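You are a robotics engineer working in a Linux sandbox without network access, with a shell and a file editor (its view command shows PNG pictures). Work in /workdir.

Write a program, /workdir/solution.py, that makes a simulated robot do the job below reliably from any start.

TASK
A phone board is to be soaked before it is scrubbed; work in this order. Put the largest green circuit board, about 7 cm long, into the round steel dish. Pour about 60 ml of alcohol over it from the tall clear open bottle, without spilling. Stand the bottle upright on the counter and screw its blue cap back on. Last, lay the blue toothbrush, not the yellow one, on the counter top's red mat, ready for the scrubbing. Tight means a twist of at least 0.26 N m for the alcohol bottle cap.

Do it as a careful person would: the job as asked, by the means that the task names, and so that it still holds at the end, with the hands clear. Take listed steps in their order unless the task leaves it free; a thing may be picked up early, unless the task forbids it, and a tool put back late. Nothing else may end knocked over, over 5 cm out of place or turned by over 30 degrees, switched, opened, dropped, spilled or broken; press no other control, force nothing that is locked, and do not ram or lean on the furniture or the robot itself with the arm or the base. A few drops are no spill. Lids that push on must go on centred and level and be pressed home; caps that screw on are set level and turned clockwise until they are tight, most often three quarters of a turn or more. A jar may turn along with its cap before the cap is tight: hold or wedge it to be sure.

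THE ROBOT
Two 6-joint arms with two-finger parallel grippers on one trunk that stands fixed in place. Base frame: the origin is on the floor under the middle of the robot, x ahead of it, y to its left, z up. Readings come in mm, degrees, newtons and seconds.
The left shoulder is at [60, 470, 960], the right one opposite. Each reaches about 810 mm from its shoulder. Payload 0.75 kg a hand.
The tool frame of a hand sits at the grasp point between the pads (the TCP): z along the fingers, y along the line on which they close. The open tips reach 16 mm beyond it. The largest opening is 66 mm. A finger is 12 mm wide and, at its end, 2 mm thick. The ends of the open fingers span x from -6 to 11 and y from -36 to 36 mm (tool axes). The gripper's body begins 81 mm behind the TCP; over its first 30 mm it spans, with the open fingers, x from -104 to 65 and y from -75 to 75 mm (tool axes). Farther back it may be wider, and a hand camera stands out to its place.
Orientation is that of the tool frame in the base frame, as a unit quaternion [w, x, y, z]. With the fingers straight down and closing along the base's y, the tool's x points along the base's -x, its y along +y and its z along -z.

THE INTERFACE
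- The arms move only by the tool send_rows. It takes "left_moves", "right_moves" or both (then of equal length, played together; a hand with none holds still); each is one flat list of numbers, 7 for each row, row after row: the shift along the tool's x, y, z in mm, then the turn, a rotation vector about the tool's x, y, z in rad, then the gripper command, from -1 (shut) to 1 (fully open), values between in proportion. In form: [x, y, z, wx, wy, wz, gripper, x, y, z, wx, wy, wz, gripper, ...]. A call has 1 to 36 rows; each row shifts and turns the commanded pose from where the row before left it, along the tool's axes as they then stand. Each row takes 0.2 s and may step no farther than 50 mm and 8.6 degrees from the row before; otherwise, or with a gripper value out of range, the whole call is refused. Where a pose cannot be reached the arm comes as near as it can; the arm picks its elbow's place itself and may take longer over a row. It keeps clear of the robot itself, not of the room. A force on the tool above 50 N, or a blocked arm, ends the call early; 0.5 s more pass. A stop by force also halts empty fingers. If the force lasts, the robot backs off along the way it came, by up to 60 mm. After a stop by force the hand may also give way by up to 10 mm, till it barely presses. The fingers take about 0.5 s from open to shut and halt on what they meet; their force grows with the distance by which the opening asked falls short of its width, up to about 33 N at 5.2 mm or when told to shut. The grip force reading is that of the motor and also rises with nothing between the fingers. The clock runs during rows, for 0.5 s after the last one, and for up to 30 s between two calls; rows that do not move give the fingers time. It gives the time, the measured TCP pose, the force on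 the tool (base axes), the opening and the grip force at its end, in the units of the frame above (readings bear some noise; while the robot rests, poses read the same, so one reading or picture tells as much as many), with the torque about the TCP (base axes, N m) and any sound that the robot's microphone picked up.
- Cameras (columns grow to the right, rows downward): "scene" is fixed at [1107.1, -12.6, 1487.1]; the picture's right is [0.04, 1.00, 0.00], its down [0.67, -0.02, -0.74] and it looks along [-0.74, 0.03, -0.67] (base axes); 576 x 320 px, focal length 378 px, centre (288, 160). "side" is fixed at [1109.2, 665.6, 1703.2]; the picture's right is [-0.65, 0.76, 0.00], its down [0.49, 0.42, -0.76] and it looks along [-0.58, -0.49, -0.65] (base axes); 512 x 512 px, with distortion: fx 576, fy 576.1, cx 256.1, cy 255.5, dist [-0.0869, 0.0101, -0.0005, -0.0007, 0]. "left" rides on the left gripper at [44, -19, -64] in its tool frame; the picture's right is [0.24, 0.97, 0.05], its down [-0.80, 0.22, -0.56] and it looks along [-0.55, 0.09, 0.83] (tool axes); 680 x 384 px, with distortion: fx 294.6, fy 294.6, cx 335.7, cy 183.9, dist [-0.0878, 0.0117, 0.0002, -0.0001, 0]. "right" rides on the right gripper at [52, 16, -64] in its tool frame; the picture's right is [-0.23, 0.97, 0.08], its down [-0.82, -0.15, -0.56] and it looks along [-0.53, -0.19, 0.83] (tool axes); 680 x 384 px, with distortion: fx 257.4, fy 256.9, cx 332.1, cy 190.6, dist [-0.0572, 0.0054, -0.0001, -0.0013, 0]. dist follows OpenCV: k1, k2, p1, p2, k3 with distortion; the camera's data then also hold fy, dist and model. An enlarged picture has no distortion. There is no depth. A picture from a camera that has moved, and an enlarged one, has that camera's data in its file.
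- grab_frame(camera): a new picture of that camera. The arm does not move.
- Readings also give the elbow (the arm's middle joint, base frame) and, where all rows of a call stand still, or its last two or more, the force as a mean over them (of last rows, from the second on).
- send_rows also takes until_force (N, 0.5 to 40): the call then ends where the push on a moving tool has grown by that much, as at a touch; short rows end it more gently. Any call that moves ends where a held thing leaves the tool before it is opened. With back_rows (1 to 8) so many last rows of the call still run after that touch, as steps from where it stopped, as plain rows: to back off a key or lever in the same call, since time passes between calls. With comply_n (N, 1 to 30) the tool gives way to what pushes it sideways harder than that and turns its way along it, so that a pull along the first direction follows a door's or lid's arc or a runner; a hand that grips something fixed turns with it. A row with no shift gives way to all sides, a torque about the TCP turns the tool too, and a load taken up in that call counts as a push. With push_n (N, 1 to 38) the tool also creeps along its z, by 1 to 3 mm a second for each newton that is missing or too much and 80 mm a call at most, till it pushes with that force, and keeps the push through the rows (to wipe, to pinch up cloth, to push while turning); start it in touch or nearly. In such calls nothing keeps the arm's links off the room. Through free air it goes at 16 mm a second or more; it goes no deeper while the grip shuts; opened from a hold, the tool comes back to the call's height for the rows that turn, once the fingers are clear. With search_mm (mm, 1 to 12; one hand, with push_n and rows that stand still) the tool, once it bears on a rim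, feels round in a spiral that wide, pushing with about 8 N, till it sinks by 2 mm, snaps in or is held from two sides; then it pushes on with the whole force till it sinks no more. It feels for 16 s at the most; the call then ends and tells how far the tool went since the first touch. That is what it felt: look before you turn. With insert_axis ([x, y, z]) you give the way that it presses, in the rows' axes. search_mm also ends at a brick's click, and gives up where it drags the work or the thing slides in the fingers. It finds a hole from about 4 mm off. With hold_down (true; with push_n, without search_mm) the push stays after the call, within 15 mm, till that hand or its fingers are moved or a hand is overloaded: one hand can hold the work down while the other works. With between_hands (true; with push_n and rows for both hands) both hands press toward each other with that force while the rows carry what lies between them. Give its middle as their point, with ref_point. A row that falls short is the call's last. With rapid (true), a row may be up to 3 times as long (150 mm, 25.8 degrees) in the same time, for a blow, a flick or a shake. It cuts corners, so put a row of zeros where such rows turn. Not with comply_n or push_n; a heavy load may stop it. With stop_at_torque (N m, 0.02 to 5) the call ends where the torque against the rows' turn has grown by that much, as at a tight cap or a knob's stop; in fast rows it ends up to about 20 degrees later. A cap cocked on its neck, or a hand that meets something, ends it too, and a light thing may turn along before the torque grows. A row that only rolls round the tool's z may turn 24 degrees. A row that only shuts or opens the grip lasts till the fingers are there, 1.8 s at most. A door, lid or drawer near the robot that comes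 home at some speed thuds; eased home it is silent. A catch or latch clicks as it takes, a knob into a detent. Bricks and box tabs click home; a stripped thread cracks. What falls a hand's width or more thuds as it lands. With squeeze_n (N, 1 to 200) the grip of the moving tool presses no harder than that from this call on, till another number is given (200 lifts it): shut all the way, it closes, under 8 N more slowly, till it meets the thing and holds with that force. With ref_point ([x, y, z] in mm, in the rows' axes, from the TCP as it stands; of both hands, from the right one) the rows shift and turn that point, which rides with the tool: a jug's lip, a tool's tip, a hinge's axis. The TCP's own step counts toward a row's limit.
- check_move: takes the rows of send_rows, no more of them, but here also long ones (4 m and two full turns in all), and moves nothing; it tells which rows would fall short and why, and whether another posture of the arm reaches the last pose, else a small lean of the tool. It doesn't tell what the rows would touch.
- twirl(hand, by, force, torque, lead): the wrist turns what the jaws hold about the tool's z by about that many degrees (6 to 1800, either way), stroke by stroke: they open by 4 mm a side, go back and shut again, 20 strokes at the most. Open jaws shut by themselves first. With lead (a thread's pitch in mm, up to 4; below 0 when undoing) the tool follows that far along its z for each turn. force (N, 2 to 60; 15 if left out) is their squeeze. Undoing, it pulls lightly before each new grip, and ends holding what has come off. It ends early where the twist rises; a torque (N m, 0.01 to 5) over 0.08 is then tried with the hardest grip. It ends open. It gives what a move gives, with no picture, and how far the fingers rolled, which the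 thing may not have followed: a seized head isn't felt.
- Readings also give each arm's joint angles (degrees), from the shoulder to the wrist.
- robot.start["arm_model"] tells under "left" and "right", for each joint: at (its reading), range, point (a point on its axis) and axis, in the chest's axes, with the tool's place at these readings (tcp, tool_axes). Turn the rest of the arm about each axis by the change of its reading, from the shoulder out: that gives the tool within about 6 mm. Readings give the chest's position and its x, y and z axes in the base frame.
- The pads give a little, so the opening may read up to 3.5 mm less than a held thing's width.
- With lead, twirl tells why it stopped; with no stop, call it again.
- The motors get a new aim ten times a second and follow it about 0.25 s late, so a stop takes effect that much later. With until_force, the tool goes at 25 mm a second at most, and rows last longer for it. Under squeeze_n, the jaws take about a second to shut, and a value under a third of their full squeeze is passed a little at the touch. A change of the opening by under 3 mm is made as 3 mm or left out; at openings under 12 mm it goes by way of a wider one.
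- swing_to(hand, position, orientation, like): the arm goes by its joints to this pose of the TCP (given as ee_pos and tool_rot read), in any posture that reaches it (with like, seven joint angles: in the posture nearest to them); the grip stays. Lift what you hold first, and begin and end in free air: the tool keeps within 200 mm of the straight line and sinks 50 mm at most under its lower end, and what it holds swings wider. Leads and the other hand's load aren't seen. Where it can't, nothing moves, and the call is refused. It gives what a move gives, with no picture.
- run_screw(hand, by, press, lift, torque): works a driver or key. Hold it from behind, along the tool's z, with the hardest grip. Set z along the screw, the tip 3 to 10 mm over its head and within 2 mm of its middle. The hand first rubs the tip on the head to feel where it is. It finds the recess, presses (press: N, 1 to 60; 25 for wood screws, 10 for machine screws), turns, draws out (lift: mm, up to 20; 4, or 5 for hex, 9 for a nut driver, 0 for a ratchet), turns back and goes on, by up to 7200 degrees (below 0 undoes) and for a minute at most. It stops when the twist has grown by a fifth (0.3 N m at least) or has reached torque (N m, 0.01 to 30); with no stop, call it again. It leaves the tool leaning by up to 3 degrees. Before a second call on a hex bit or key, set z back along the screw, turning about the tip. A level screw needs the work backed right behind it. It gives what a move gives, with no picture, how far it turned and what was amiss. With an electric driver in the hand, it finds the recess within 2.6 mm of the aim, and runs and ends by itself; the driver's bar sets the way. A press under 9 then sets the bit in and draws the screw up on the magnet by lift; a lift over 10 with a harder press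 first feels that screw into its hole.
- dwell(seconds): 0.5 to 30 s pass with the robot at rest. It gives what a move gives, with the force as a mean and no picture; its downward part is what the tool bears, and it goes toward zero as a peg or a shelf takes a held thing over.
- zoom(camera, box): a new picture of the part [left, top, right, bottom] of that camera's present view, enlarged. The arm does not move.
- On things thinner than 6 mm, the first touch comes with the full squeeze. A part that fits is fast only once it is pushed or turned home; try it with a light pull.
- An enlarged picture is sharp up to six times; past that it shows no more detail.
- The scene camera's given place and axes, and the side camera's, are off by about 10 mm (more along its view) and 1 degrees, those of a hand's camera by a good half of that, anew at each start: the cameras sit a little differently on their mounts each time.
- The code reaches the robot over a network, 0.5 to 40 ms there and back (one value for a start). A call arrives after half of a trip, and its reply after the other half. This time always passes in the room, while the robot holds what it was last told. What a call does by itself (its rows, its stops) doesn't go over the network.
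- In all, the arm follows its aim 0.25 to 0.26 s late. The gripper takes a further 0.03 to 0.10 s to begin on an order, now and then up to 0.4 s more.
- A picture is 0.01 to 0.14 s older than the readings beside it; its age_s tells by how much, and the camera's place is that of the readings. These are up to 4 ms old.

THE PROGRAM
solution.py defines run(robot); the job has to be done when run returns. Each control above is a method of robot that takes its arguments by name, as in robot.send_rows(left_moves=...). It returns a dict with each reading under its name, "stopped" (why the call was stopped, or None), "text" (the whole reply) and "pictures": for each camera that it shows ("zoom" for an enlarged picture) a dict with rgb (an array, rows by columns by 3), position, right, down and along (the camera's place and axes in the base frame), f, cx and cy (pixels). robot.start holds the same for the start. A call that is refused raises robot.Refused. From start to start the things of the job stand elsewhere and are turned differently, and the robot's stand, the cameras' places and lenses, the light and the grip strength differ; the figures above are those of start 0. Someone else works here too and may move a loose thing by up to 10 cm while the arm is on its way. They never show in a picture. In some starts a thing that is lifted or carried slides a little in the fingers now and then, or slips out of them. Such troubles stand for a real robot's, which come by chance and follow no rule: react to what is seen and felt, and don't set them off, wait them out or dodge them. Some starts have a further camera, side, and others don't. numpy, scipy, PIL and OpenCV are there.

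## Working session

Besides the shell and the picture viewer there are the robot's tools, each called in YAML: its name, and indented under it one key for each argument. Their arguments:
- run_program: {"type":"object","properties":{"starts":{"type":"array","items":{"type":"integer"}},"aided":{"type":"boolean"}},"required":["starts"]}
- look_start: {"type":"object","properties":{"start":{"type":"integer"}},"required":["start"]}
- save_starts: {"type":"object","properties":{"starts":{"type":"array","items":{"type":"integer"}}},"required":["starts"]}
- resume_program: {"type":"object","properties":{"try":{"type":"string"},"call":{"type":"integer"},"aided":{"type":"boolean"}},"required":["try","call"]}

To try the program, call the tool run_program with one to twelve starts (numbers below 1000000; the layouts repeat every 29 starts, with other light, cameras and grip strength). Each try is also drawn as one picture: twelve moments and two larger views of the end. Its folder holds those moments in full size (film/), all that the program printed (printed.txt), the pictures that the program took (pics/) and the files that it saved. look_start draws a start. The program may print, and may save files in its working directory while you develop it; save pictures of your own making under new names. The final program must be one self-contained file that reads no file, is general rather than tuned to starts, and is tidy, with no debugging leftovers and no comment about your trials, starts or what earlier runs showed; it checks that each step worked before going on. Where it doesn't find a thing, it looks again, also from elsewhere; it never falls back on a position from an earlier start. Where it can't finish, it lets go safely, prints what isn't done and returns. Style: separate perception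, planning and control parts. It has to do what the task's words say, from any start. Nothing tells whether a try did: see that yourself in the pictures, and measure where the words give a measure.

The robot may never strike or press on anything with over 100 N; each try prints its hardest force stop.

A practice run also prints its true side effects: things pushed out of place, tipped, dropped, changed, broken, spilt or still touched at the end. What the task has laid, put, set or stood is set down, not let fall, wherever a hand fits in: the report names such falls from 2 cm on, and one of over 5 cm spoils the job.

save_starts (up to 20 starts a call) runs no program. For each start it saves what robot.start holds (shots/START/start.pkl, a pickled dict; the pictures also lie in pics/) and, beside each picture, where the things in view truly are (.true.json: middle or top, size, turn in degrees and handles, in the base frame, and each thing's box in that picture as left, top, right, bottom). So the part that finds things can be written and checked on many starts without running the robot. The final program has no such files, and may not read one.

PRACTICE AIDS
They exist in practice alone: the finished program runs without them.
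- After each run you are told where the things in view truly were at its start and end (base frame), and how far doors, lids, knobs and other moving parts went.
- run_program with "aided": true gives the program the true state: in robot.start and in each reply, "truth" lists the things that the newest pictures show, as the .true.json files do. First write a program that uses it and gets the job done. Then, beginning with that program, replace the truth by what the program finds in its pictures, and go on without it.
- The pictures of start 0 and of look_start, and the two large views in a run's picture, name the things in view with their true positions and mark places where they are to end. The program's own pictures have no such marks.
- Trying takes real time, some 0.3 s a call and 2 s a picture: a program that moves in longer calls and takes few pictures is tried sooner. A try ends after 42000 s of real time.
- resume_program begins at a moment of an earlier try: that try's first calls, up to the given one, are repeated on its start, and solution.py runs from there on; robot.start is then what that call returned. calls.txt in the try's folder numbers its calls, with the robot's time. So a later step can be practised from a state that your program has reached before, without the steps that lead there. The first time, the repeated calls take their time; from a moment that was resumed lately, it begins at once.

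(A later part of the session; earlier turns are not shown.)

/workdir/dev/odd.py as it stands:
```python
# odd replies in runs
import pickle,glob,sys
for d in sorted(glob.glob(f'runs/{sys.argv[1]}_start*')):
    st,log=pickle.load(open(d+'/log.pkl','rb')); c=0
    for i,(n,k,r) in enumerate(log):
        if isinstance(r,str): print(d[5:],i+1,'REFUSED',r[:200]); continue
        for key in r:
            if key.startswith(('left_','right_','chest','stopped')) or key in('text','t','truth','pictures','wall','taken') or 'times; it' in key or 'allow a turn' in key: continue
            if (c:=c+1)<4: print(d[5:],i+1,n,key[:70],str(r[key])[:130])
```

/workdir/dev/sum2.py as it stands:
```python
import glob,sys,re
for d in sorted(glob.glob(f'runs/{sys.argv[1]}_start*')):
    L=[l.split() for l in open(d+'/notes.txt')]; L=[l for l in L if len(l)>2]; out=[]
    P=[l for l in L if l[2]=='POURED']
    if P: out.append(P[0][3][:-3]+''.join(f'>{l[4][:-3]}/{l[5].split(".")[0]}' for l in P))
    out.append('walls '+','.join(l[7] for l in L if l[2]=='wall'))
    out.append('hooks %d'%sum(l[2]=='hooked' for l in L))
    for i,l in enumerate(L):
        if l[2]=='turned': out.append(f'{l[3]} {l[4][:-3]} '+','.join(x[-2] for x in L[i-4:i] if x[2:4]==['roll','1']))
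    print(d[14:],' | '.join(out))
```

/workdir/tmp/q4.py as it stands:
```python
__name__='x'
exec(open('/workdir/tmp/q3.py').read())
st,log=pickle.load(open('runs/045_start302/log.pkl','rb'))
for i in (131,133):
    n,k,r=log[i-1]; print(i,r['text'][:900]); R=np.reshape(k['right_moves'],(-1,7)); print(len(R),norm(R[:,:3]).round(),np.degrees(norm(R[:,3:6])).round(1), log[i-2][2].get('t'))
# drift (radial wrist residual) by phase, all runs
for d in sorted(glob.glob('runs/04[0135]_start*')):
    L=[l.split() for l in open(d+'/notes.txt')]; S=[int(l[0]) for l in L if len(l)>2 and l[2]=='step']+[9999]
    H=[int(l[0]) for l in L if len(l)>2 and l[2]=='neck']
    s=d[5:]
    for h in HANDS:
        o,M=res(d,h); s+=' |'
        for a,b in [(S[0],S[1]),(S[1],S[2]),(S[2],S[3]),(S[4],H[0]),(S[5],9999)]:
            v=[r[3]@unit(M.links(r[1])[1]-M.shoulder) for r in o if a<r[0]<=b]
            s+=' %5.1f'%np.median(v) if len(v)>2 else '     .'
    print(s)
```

run_program:
  starts: [302,331,334,322,335,316,329,360]

```text
start 302: the program ran to its end; ended at 433 s after 224 calls; force stops 0; side effects: none; picture: runs/046_start302/film.png
truly, at the start (base frame, mm): donor board middle [323.0, 161.0, 790.0], turned 72.0 degrees; steel wash dish middle [384.0, 3.0, 809.0], turned -156.0 degrees; alcohol bottle middle [511.0, -104.0, 862.0], turned -121.0 degrees; repair counter top [664.0, 149.0, 788.0], turned 95.0 degrees; old toothbrush middle [561.0, -348.0, 795.0], turned -69.0 degrees; red heat mat top [624.0, -100.0, 790.0], turned 100.0 degrees; alcohol bottle cap middle [416.0, -175.0, 796.0], turned 45.0 degrees; black glue tube middle [586.0, 95.0, 794.0], turned -85.0 degrees; black glue cap middle [583.0, 135.0, 799.0], turned -85.0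 degrees; clear glue tube middle [621.0, 98.0, 794.0], turned -85.0 degrees; clear glue cap middle [618.0, 138.0, 799.0], turned -85.0 degrees; cross screwdriver middle [668.0, 59.0, 837.0], turned 95.0 degrees; hex screwdriver middle [663.0, 120.0, 837.0], turned 95.0 degrees; star screwdriver middle [669.0, 79.0, 837.0], turned 95.0 degrees; tripoint screwdriver middle [667.0, 102.0, 837.0], turned 95.0 degrees; screwdriver block middle [667.0, 91.0, 806.0], turned 95.0 degrees
truly, at the end (base frame, mm): donor board middle [392.0, 5.0, 793.0], turned 70.0 degrees; steel wash dish middle [384.0, 3.0, 809.0], turned -156.0 degrees; alcohol bottle middle [480.0, -107.0, 862.0], turned -122.0 degrees; repair counter top [664.0, 149.0, 788.0], turned 95.0 degrees; old toothbrush middle [623.0, -91.0, 797.0], turned 98.0 degrees; red heat mat top [626.0, -98.0, 790.0], turned 99.0 degrees; earpiece drawer middle [602.0, 584.0, 951.0], slid to 0.0 (shut 0.0, open 90.0); cell charger plug middle [598.0, 402.0, 821.0], turned 95.0 degrees; alcohol bottle cap middle [480.0, -107.0, 931.0], turned 128.0 degrees; UV lamp plug middle [591.0, 490.0, 821.0], turned 95.0 degrees; motor drawer middle [602.0, 584.0, 902.0], slid to 0.0 (shut 0.0, open 90.0); screen warmer plug middle [605.0, 313.0, 821.0], turned 95.0 degrees; ringer drawer middle [595.0, 665.0, 951.0], slid to 0.0 (shut 0.0, open 90.0); shield drawer middle [602.0, 584.0, 853.0], slid to 0.0 (shut 0.0, open 90.0); dispenser dish middle [685.0, -327.0, 886.0], slid to -0.0 (shut 0.0, open 5.0); hot-air station plug middle [670.0, -413.0, 821.0], turned 95.0 degrees
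truly, parts that move: earpiece drawer slides from 0 (shut) to 90 (open) mm: 0 at the start, 0 to 0 on the way, 0 at the end; motor drawer slides from 0 (shut) to 90 (open) mm: 0 at the start, 0 to 0 on the way, 0 at the end; ringer drawer slides from 0 (shut) to 90 (open) mm: 0 at the start, 0 to 0 on the way, 0 at the end; shield drawer slides from 0 (shut) to 90 (open) mm: 0 at the start, 0 to 0 on the way, 0 at the end; sim tray drawer slides from 0 (shut) to 90 (open) mm: 0 at the start, 0 to 0 on the way, 0 at the end; dispenser dish slides from 0 (shut) to 5 (open) mm: -0 at the start, -0 to -0 on the way, -0 at the end
Poured 63 ml.
Done.

start 331: the program ran to its end; ended at 429 s after 224 calls; force stops 0; side effects: none; picture: runs/046_start331/film.png
truly, at the start (base frame, mm): donor board middle [323.0, 161.0, 790.0], turned 72.0 degrees; steel wash dish middle [384.0, 3.0, 809.0], turned -156.0 degrees; alcohol bottle middle [511.0, -104.0, 862.0], turned -121.0 degrees; repair counter top [664.0, 149.0, 788.0], turned 95.0 degrees; old toothbrush middle [561.0, -348.0, 795.0], turned -69.0 degrees; red heat mat top [624.0, -100.0, 790.0], turned 100.0 degrees; alcohol bottle cap middle [416.0, -175.0, 796.0], turned 45.0 degrees; black glue cap middle [583.0, 135.0, 799.0], turned -85.0 degrees; black glue tube middle [586.0, 95.0, 794.0], turned -85.0 degrees; clear glue cap middle [618.0, 138.0, 799.0], turned -85.0 degrees; clear glue tube middle [621.0, 98.0, 794.0], turned -85.0 degrees; hex screwdriver middle [663.0, 120.0, 837.0], turned 95.0 degrees; tripoint screwdriver middle [667.0, 102.0, 837.0], turned 95.0 degrees; cross screwdriver middle [668.0, 59.0, 837.0], turned 95.0 degrees; star screwdriver middle [669.0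, 79.0, 837.0], turned 95.0 degrees; screwdriver block middle [667.0, 91.0, 806.0], turned 95.0 degrees
truly, at the end (base frame, mm): donor board middle [391.0, 1.0, 793.0], turned 67.0 degrees; steel wash dish middle [384.0, 3.0, 809.0], turned -156.0 degrees; alcohol bottle middle [450.0, -87.0, 862.0], turned -114.0 degrees; repair counter top [664.0, 149.0, 788.0], turned 95.0 degrees; old toothbrush middle [623.0, -98.0, 797.0], turned 91.0 degrees; red heat mat top [624.0, -100.0, 790.0], turned 100.0 degrees; cell charger plug middle [598.0, 402.0, 821.0], turned 95.0 degrees; UV lamp plug middle [591.0, 490.0, 821.0], turned 95.0 degrees; alcohol bottle cap middle [450.0, -87.0, 931.0], turned 55.0 degrees; screen warmer plug middle [605.0, 314.0, 821.0], turned 95.0 degrees; dispenser dish middle [685.0, -327.0, 886.0], slid to -0.0 (shut 0.0, open 5.0); hot-air station plug middle [670.0, -413.0, 821.0], turned 95.0 degrees; cell charger cord middle [672.0, 420.0, 808.0]; alcohol dispenser middle [685.0, -327.0, 833.0], turned 116.0 degrees; sponge middle [656.0, -522.0, 804.0]
truly, parts that move: dispenser dish slides from 0 (shut) to 5 (open) mm: -0 at the start, -0 to -0 on the way, -0 at the end
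Poured 60 ml.
Done.

start 334: the program ran to its end; ended at 455 s after 258 calls; force stops 0; side effects: none; picture: runs/046_start334/film.png
truly, at the start (base frame, mm): donor board middle [473.0, 249.0, 782.0], turned -53.0 degrees; steel wash dish middle [394.0, -22.0, 801.0], turned -47.0 degrees; alcohol bottle middle [489.0, -159.0, 854.0], turned 66.0 degrees; repair counter top [704.0, 105.0, 780.0], turned 87.0 degrees; old toothbrush middle [472.0, -413.0, 787.0], turned -119.0 degrees; red heat mat top [617.0, -140.0, 782.0], turned 91.0 degrees; alcohol bottle cap middle [421.0, -173.0, 788.0], turned 57.0 degrees; black glue cap middle [622.0, 101.0, 791.0], turned -93.0 degrees; black glue tube middle [621.0, 62.0, 786.0], turned -93.0 degrees
truly, at the end (base frame, mm): donor board middle [403.0, -23.0, 786.0], turned 50.0 degrees; steel wash dish middle [394.0, -22.0, 801.0], turned -47.0 degrees; alcohol bottle middle [405.0, -151.0, 854.0], turned 70.0 degrees; repair counter top [704.0, 105.0, 780.0], turned 87.0 degrees; old toothbrush middle [615.0, -139.0, 789.0], turned -87.0 degrees; red heat mat top [617.0, -140.0, 782.0], turned 91.0 degrees; alcohol bottle cap middle [405.0, -151.0, 923.0], turned -107.0 degrees; dispenser dish middle [651.0, -361.0, 878.0], slid to -0.0 (shut 0.0, open 5.0); hot-air station plug middle [640.0, -453.0, 813.0], turned 87.0 degrees; earpiece drawer middle [698.0, 545.0, 944.0], slid to 0.0 (shut 0.0, open 90.0); alcohol dispenser middle [651.0, -361.0, 825.0], turned 55.0 degrees; sponge middle [603.0, -550.0, 796.0]; cell charger plug middle [671.0, 365.0, 813.0], turned 87.0 degrees; UV lamp plug middle [675.0, 453.0, 813.0], turned 87.0 degrees; motor drawer middle [698.0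, 545.0, 895.0], slid to 0.0 (shut 0.0, open 90.0); screen warmer plug middle [667.0, 276.0, 813.0], turned 87.0 degrees
truly, parts that move: earpiece drawer slides from 0 (shut) to 90 (open) mm: 0 at the start, 0 to 0 on the way, 0 at the end; motor drawer slides from 0 (shut) to 90 (open) mm: 0 at the start, 0 to 0 on the way, 0 at the end; ringer drawer slides from 0 (shut) to 90 (open) mm: -0 at the start, -0 to -0 on the way, -0 at the end; dispenser dish slides from 0 (shut) to 5 (open) mm: -0 at the start, -0 to -0 on the way, -0 at the end; shield drawer slides from 0 (shut) to 90 (open) mm: 0 at the start, 0 to 0 on the way, 0 at the end; usb drawer slides from 0 (shut) to 90 (open) mm: 0 at the start, 0 to 0 on the way, 0 at the end; sim tray drawer slides from 0 (shut) to 90 (open) mm: 0 at the start, 0 to 0 on the way, 0 at the end
Poured 61 ml.
Done.

start 322: the program ran to its end; ended at 449 s after 241 calls; force stops 0; side effects: none; picture: runs/046_start322/film.png
truly, at the start (base frame, mm): donor board middle [277.0, 267.0, 776.0], turned 163.0 degrees; steel wash dish middle [344.0, 123.0, 795.0], turned 56.0 degrees; alcohol bottle middle [479.0, -58.0, 848.0], turned 166.0 degrees; repair counter top [616.0, 217.0, 774.0], turned 96.0 degrees; old toothbrush middle [425.0, -191.0, 781.0], turned -153.0 degrees; red heat mat top [584.0, -32.0, 775.0], turned 99.0 degrees; alcohol bottle cap middle [358.0, -105.0, 782.0], turned 149.0 degrees; black glue cap middle [535.0, 201.0, 785.0], turned -84.0 degrees; black glue tube middle [539.0, 162.0, 780.0], turned -84.0 degrees; clear glue cap middle [570.0, 205.0, 785.0], turned -84.0 degrees; hex screwdriver middle [615.0, 191.0, 828.0], turned 96.0 degrees; clear glue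 tube middle [574.0, 166.0, 780.0], turned -84.0 degrees; star screwdriver middle [620.0, 148.0, 828.0], turned 96.0 degrees; tripoint screwdriver middle [620.0, 172.0, 828.0], turned 96.0 degrees; cross screwdriver middle [622.0, 124.0, 828.0], turned 96.0 degrees; screwdriver block middle [620.0, 159.0, 794.0], turned 96.0 degrees
truly, at the end (base frame, mm): donor board middle [343.0, 132.0, 779.0], turned 161.0 degrees; steel wash dish middle [344.0, 123.0, 795.0], turned 56.0 degrees; alcohol bottle middle [388.0, -19.0, 848.0], turned -175.0 degrees; repair counter top [616.0, 217.0, 774.0], turned 96.0 degrees; old toothbrush middle [580.0, -32.0, 783.0], turned -80.0 degrees; red heat mat top [584.0, -32.0, 775.0], turned 99.0 degrees; screen warmer plug middle [555.0, 381.0, 806.0], turned 96.0 degrees; cell charger plug middle [546.0, 469.0, 806.0], turned 96.0 degrees; earpiece drawer middle [546.0, 651.0, 937.0], slid to -0.0 (shut 0.0, open 90.0); UV lamp plug middle [537.0, 557.0, 806.0], turned 96.0 degrees; sponge middle [565.0, -466.0, 790.0]; motor drawer middle [546.0, 651.0, 888.0], slid to 0.0 (shut 0.0, open 90.0); dispenser dish middle [636.0, -257.0, 872.0], slid to -0.0 (shut 0.0, open 5.0); hot-air station plug middle [633.0, -344.0, 806.0], turned 96.0 degrees; shield drawer middle [546.0, 651.0, 839.0], slid to 0.0 (shut 0.0, open 90.0); ringer drawer middle [538.0, 732.0, 937.0], slid to 0.0 (shut 0.0, open 90.0)
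truly, parts that move: earpiece drawer slides from 0 (shut) to 90 (open) mm: -0 at the start, -0 to -0 on the way, -0 at the end; motor drawer slides from 0 (shut) to 90 (open) mm: 0 at the start, 0 to 0 on the way, 0 at the end; shield drawer slides from 0 (shut) to 90 (open) mm: 0 at the start, 0 to 0 on the way, 0 at the end; ringer drawer slides from 0 (shut) to 90 (open) mm: 0 at the start, 0 to 0 on the way, 0 at the end; dispenser dish slides from 0 (shut) to 5 (open) mm: -0 at the start, -0 to -0 on the way, -0 at the end
Trouble: the board isn't where it was.
Poured 60 ml.
Done.

start 335: the program ran to its end; ended at 448 s after 242 calls; force stops 0; side effects: none; picture: runs/046_start335/film.png
truly, at the start (base frame, mm): donor board middle [315.0, 349.0, 785.0], turned -30.0 degrees; steel wash dish middle [431.0, 157.0, 805.0], turned 53.0 degrees; alcohol bottle middle [365.0, -9.0, 857.0], turned -32.0 degrees; repair counter top [620.0, 238.0, 784.0], turned 96.0 degrees; old toothbrush middle [416.0, -211.0, 791.0], turned 143.0 degrees; red heat mat top [565.0, -15.0, 785.0], turned 83.0 degrees; alcohol bottle cap middle [387.0, -98.0, 791.0], turned 93.0 degrees; black glue cap middle [539.0, 225.0, 796.0], turned -84.0 degrees; black glue tube middle [544.0, 182.0, 790.0], turned -84.0 degrees; hex screwdriver middle [620.0, 213.0, 840.0], turned 96.0 degrees; star screwdriver middle [625.0, 169.0, 840.0], turned 96.0 degrees; tripoint screwdriver middle [625.0, 193.0, 840.0], turned 96.0 degrees; cross screwdriver middle [627.0, 143.0, 840.0], turned 96.0 degrees; clear glue cap middle [574.0, 229.0, 796.0], turned -84.0 degrees; clear glue tube middle [579.0, 186.0, 790.0], turned -84.0 degrees; screwdriver block middle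 [625.0, 180.0, 805.0], turned 96.0 degrees
truly, at the end (base frame, mm): donor board middle [432.0, 150.0, 789.0], turned -29.0 degrees; steel wash dish middle [431.0, 157.0, 805.0], turned 53.0 degrees; alcohol bottle middle [339.0, 0.0, 857.0], turned -24.0 degrees; repair counter top [620.0, 238.0, 784.0], turned 96.0 degrees; old toothbrush middle [562.0, -13.0, 793.0], turned -97.0 degrees; red heat mat top [565.0, -15.0, 785.0], turned 83.0 degrees; screen warmer plug middle [557.0, 401.0, 816.0], turned 96.0 degrees; cell charger plug middle [547.0, 489.0, 816.0], turned 96.0 degrees; earpiece drawer middle [546.0, 671.0, 947.0], slid to 0.0 (shut 0.0, open 90.0); sponge middle [579.0, -416.0, 800.0]; UV lamp plug middle [537.0, 577.0, 816.0], turned 96.0 degrees; motor drawer middle [546.0, 671.0, 898.0], slid to -0.0 (shut 0.0, open 90.0); dispenser dish middle [643.0, -237.0, 882.0], slid to -0.0 (shut 0.0, open 5.0); hot-air station plug middle [643.0, -323.0, 816.0], turned 96.0 degrees; black glue cap middle [539.0, 225.0, 796.0], turned -84.0 degrees; cell charger cord middle [620.0, 509.0, 804.0]
truly, parts that move: earpiece drawer slides from 0 (shut) to 90 (open) mm: 0 at the start, 0 to 0 on the way, 0 at the end; motor drawer slides from 0 (shut) to 90 (open) mm: -0 at the start, -0 to -0 on the way, -0 at the end; dispenser dish slides from 0 (shut) to 5 (open) mm: -0 at the start, -0 to -0 on the way, -0 at the end; shield drawer slides from 0 (shut) to 90 (open) mm: 0 at the start, 0 to 0 on the way, 0 at the end; ringer drawer slides from 0 (shut) to 90 (open) mm: 0 at the start, 0 to 0 on the way, 0 at the end; sim tray drawer slides from 0 (shut) to 90 (open) mm: 0 at the start, 0 to 0 on the way, 0 at the end; usb drawer slides from 0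 (shut) to 90 (open) mm: 0 at the start, 0 to 0 on the way, 0 at the end
Trouble: the board isn't where it was.
Poured 60 ml.
Done.

start 316: the program ran to its end; ended at 431 s after 237 calls; force stops 0; side effects: none; picture: runs/046_start316/film.png
truly, at the start (base frame, mm): donor board middle [312.0, 278.0, 779.0], turned 61.0 degrees; steel wash dish middle [355.0, 61.0, 798.0], turned -42.0 degrees; alcohol bottle middle [460.0, -96.0, 851.0], turned 151.0 degrees; repair counter top [657.0, 147.0, 777.0], turned 92.0 degrees; old toothbrush middle [386.0, -282.0, 784.0], turned -129.0 degrees; red heat mat top [601.0, -103.0, 779.0], turned 100.0 degrees; alcohol bottle cap middle [380.0, -158.0, 785.0], turned 42.0 degrees; black glue cap middle [576.0, 136.0, 788.0], turned -88.0 degrees; black glue tube middle [577.0, 97.0, 783.0], turned -88.0 degrees; dispenser dish middle [643.0, -326.0, 875.0], slid to -0.0 (shut 0.0, open 5.0); clear glue cap middle [611.0, 137.0, 788.0], turned -88.0 degrees; hex screwdriver middle [655.0, 123.0, 834.0], turned 92.0 degrees; clear glue tube middle [612.0, 98.0, 783.0], turned -88.0 degrees; star screwdriver middle [657.0, 78.0, 834.0], turned 92.0 degrees; tripoint screwdriver middle [659.0, 102.0, 834.0], turned 92.0 degrees; cross screwdriver middle [659.0, 52.0, 834.0], turned 92.0 degrees
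truly, at the end (base frame, mm): donor board middle [364.0, 60.0, 783.0], turned 59.0 degrees; steel wash dish middle [355.0, 61.0, 798.0], turned -42.0 degrees; alcohol bottle middle [423.0, -48.0, 851.0], turned 165.0 degrees; repair counter top [657.0, 147.0, 777.0], turned 92.0 degrees; old toothbrush middle [599.0, -103.0, 786.0], turned -78.0 degrees; red heat mat top [601.0, -103.0, 779.0], turned 100.0 degrees; earpiece drawer middle [614.0, 585.0, 941.0], slid to 0.0 (shut 0.0, open 90.0); cell charger plug middle [602.0, 403.0, 810.0], turned 92.0 degrees; dispenser dish middle [643.0, -326.0, 875.0], slid to -0.0 (shut 0.0, open 5.0); UV lamp plug middle [599.0, 491.0, 810.0], turned 92.0 degrees; motor drawer middle [614.0, 585.0, 892.0], slid to 0.0 (shut 0.0, open 90.0); screen warmer plug middle [606.0, 314.0, 810.0], turned 92.0 degrees; alcohol bottle cap middle [423.0, -48.0, 920.0], turned -59.0 degrees; hot-air station plug middle [640.0, -414.0, 810.0], turned 92.0 degrees; sponge middle [591.0, -526.0, 793.0]; shield drawer middle [614.0, 585.0, 843.0], slid to 0.0 (shut 0.0, open 90.0)
truly, parts that move: dispenser dish slides from 0 (shut) to 5 (open) mm: -0 at the start, -0 to -0 on the way, -0 at the end; earpiece drawer slides from 0 (shut) to 90 (open) mm: 0 at the start, 0 to 0 on the way, 0 at the end; motor drawer slides from 0 (shut) to 90 (open) mm: 0 at the start, 0 to 0 on the way, 0 at the end; shield drawer slides from 0 (shut) to 90 (open) mm: 0 at the start, 0 to 0 on the way, 0 at the end; sim tray drawer slides from 0 (shut) to 90 (open) mm: 0 at the start, 0 to 0 on the way, 0 at the end; memory drawer slides from 0 (shut) to 90 (open) mm: 0 at the start, 0 to 0 on the way, 0 at the end
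Poured 58 ml.
Done.

start 329: the program ran to its end; ended at 416 s after 224 calls; force stops 0; side effects: none; picture: runs/046_start329/film.png
truly, at the start (base frame, mm): donor board middle [366.0, 285.0, 787.0], turned 117.0 degrees; steel wash dish middle [340.0, 104.0, 806.0], turned 68.0 degrees; alcohol bottle middle [502.0, -96.0, 859.0], turned 49.0 degrees; repair counter top [638.0, 172.0, 785.0], turned 93.0 degrees; old toothbrush middle [445.0, -249.0, 792.0], turned -100.0 degrees; red heat mat top [600.0, -74.0, 787.0], turned 93.0 degrees; alcohol bottle cap middle [369.0, -146.0, 793.0], turned 136.0 degrees; black glue cap middle [557.0, 165.0, 798.0], turned -87.0 degrees; black glue tube middle [560.0, 120.0, 792.0], turned -87.0 degrees; clear glue cap middle [592.0, 167.0, 798.0], turned -87.0 degrees; hex screwdriver middle [637.0, 150.0, 840.0], turned 93.0 degrees; clear glue tube middle [595.0, 122.0, 792.0], turned -87.0 degrees; tripoint screwdriver middle [641.0, 126.0, 840.0], turned 93.0 degrees; star screwdriver middle [642.0, 104.0, 840.0], turned 93.0 degrees; cross screwdriver middle [641.0, 78.0, 840.0], turned 93.0 degrees; dispenser dish middle [639.0, -301.0, 883.0], slid to -0.0 (shut 0.0, open 5.0)
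truly, at the end (base frame, mm): donor board middle [347.0, 109.0, 791.0], turned 109.0 degrees; steel wash dish middle [340.0, 104.0, 806.0], turned 68.0 degrees; alcohol bottle middle [408.0, -40.0, 859.0], turned 78.0 degrees; repair counter top [638.0, 172.0, 785.0], turned 93.0 degrees; old toothbrush middle [598.0, -70.0, 794.0], turned -87.0 degrees; red heat mat top [600.0, -74.0, 787.0], turned 93.0 degrees; cell charger plug middle [578.0, 427.0, 818.0], turned 93.0 degrees; screen warmer plug middle [584.0, 338.0, 818.0], turned 93.0 degrees; UV lamp plug middle [573.0, 514.0, 818.0], turned 93.0 degrees; dispenser dish middle [639.0, -301.0, 883.0], slid to -0.0 (shut 0.0, open 5.0); hot-air station plug middle [632.0, -390.0, 818.0], turned 93.0 degrees; sponge middle [588.0, -507.0, 801.0]; alcohol bottle cap middle [408.0, -40.0, 928.0], turned 47.0 degrees; alcohol dispenser middle [638.0, -301.0, 830.0], turned 113.0 degrees; cell charger cord middle [652.0, 443.0, 805.0]; black glue cap middle [557.0, 165.0, 798.0], turned -87.0 degrees
truly, parts that move: dispenser dish slides from 0 (shut) to 5 (open) mm: -0 at the start, -0 to -0 on the way, -0 at the end; sprung contact pins slides from 0 (shut) to 3 (open) mm: -0 at the start, -0 to -0 on the way, -0 at the end; earpiece drawer slides from 0 (shut) to 90 (open) mm: 0 at the start, 0 to 0 on the way, 0 at the end
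Poured 62 ml.
Done.

start 360: the program ran to its end; ended at 442 s after 232 calls; force stops 0; side effects: none; picture: runs/046_start360/film.png
truly, at the start (base frame, mm): donor board middle [323.0, 161.0, 790.0], turned 72.0 degrees; steel wash dish middle [384.0, 3.0, 809.0], turned -156.0 degrees; alcohol bottle middle [511.0, -104.0, 862.0], turned -121.0 degrees; repair counter top [664.0, 149.0, 788.0], turned 95.0 degrees; old toothbrush middle [561.0, -348.0, 795.0], turned -69.0 degrees; red heat mat top [624.0, -100.0, 790.0], turned 100.0 degrees; alcohol bottle cap middle [416.0, -175.0, 796.0], turned 45.0 degrees; black glue tube middle [586.0, 95.0, 794.0], turned -85.0 degrees; black glue cap middle [583.0, 135.0, 799.0], turned -85.0 degrees; dispenser dish middle [685.0, -327.0, 886.0], slid to -0.0 (shut 0.0, open 5.0); clear glue tube middle [621.0, 98.0, 794.0], turned -85.0 degrees; clear glue cap middle [618.0, 138.0, 799.0], turned -85.0 degrees; cross screwdriver middle [668.0, 59.0, 837.0], turned 95.0 degrees; hex screwdriver middle [663.0, 120.0, 837.0], turned 95.0 degrees; star screwdriver middle [669.0, 79.0, 837.0], turned 95.0 degrees; tripoint screwdriver middle [667.0, 102.0, 837.0], turned 95.0 degrees
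truly, at the end (base frame, mm): donor board middle [394.0, 4.0, 793.0], turned 68.0 degrees; steel wash dish middle [384.0, 3.0, 809.0], turned -156.0 degrees; alcohol bottle middle [453.0, -83.0, 862.0], turned -119.0 degrees; repair counter top [664.0, 149.0, 788.0], turned 95.0 degrees; old toothbrush middle [625.0, -96.0, 797.0], turned 91.0 degrees; red heat mat top [623.0, -100.0, 790.0], turned 100.0 degrees; earpiece drawer middle [602.0, 584.0, 951.0], slid to -0.0 (shut 0.0, open 90.0); cell charger plug middle [598.0, 402.0, 821.0], turned 95.0 degrees; UV lamp plug middle [591.0, 490.0, 821.0], turned 95.0 degrees; motor drawer middle [602.0, 584.0, 902.0], slid to 0.0 (shut 0.0, open 90.0); alcohol bottle cap middle [453.0, -83.0, 931.0], turned 133.0 degrees; screen warmer plug middle [605.0, 313.0, 821.0], turned 95.0 degrees; ringer drawer middle [595.0, 665.0, 951.0], slid to 0.0 (shut 0.0, open 90.0); shield drawer middle [602.0, 584.0, 853.0], slid to 0.0 (shut 0.0, open 90.0); dispenser dish middle [685.0, -327.0, 886.0], slid to -0.0 (shut 0.0, open 5.0); usb drawer middle [595.0, 665.0, 902.0], slid to 0.0 (shut 0.0, open 90.0)
truly, parts that move: dispenser dish slides from 0 (shut) to 5 (open) mm: -0 at the start, -0 to -0 on the way, -0 at the end; earpiece drawer slides from 0 (shut) to 90 (open) mm: -0 at the start, -0 to -0 on the way, -0 at the end; motor drawer slides from 0 (shut) to 90 (open) mm: 0 at the start, 0 to 0 on the way, 0 at the end; ringer drawer slides from 0 (shut) to 90 (open) mm: 0 at the start, 0 to 0 on the way, 0 at the end; shield drawer slides from 0 (shut) to 90 (open) mm: 0 at the start, 0 to 0 on the way, 0 at the end; usb drawer slides from 0 (shut) to 90 (open) mm: 0 at the start, 0 to 0 on the way, 0 at the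 end; sim tray drawer slides from 0 (shut) to 90 (open) mm: 0 at the start, 0 to 0 on the way, 0 at the end
Poured 58 ml.
Done.
```

```bash
cd /workdir && export OMP_NUM_THREADS=1 && python dev/sum2.py 046; python dev/odd.py 046; grep -h -E " (hooked|seated) " runs/046_*/notes.txt | cut -c1-80 | paste - -; sed -e "s/04\[0135\]/046/" -e '/^st,log/,/^# drift/d' tmp/q4.py > tmp/q4b.py; python tmp/q4b.py; cp -r src tmp/src_v46; python dev/final.py && cp solution.py tmp/final_v2.py && diff tmp/final_v1.py tmp/final_v2.py
```

```text
302 131>95/96>69/68 | walls 1.15,0.78,0.47 | hooks 1 | True 281 0.11,0.26,0.41,0.65
316 150>112/112>91/92 | walls 1.49,1.51,1.40 | hooks 1 | True 295 0.45,0.46,0.49,0.42
322 130>93/81>71/70 | walls 1.37,0.79,0.70 | hooks 1 | True 277 0.06,0.14,0.33,0.56
329 131>93/91>69/69 | walls 1.47,0.91,0.64 | hooks 1 | True 276 0.10,0.30,0.43,0.69
331 169>129/123>110/109 | walls 1.03,1.40,1.04 | hooks 1 | True 282 0.09,0.29,0.44,0.55
334 122>89/91>61/61 | walls 1.48,1.31,0.60 | hooks 1 | True 285 0.10,0.29,0.44,0.60
335 125>92/86>64/65 | walls 1.25,0.78,0.65 | hooks 1 | True 278 0.09,0.12,0.26,0.58
360 156>116/114>96/99 | walls 1.40,1.40,1.16 | hooks 1 | True 279 0.12,0.26,0.44,0.60
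163 329.8 hooked [ 0.1  1.4 -5.7] 	167 334.6 seated [-1.3  1.  -9.5] 
165 327.0 hooked [-0.8  0.  -5. ] 	169 331.9 seated [-0.3  0.7 -9.8] 
177 348.7 hooked [ 0.6 -0.4 -7.7] 	181 353.7 seated [ 0.4 -0.3 -8.9] 
167 326.9 hooked [ 0.5  0.1 -5.6] 	171 331.9 seated [ -0.5   0.2 -10. ] 
165 331.3 hooked [-0.2  0.9 -5.7] 	169 336.2 seated [ -0.3  -0.1 -10. ] 
194 360.2 hooked [ 1.  -0.4 -6.1] 	198 365.1 seated [ 0.9  0.5 -9.1] 
185 348.6 hooked [ 0.8 -0.6 -7.2] 	188 352.1 seated [ 0.6 -1.  -7.3] 
169 338.5 hooked [-1.4  0.9 -6.2] 	173 343.5 seated [ -1.6   0.1 -10.7] 
046_start302 |   0.1   0.4     .   0.6     . |   0.2     .  -0.0   0.2   0.2
046_start316 |  -0.1  -0.2     .  -0.2     . |   0.3     .  -0.1  -0.1  -0.1
046_start322 |  -0.2   0.3     .  -0.7     . |   0.4     .  -0.1  -0.2  -0.2
046_start329 |  -0.1   0.1     .   0.3     . |  -0.1     .   0.2  -0.0  -0.1
046_start331 |   0.0  -0.2     .   0.3     . |  -0.1     .   0.3   0.1   0.2
046_start334 |   0.1   0.1     .   0.0     . |   0.2     .   0.3  -0.0  -0.0
046_start335 |   0.1   0.0   0.6  -0.1     . |  -0.3     .     .   0.0   0.2
046_start360 |   0.0   0.5     .  -0.1     . |  -0.3     .  -0.0  -0.2   0.0
unused top ['run']
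unused attrs set()
long [] lines 2289 bytes 106055
[]
1451c1451
<         self.other = None
---
>         self.other, self.unsent = None, pose()
1515a1516,1522
>     def _row_to(self, aim):
>         """The row that leads on to an aim. The robot rounds rows, so the rest is carried over."""
>         step = self.unsent @ inverse(self.nominal.tool(self.aim)) @ self.nominal.tool(aim)
>         shift, turn = step[:3, 3].round(1), to_rotvec(step[:3, :3]).round(2)
>         self.aim, self.unsent = np.array(aim), inverse(pose(from_rotvec(turn), shift)) @ step
>         return [*shift, *np.radians(turn), self.grip]
> 
1519,1524c1526,1527
<             rows = []
<             for aim in aims[first:first + 36]:
<                 step = inverse(self.nominal.tool(self.aim)) @ self.nominal.tool(aim)
<                 rows += [*step[:3, 3], *np.radians(to_rotvec(step[:3, :3])), self.grip]
<                 self.aim = np.array(aim)
<             moves = {self.hand + "_moves": [float(value) for value in rows]}
---
>             rows = [self._row_to(aim) for aim in aims[first:first + 36]]
>             moves = {self.hand + "_moves": np.ravel(rows).tolist()}
```

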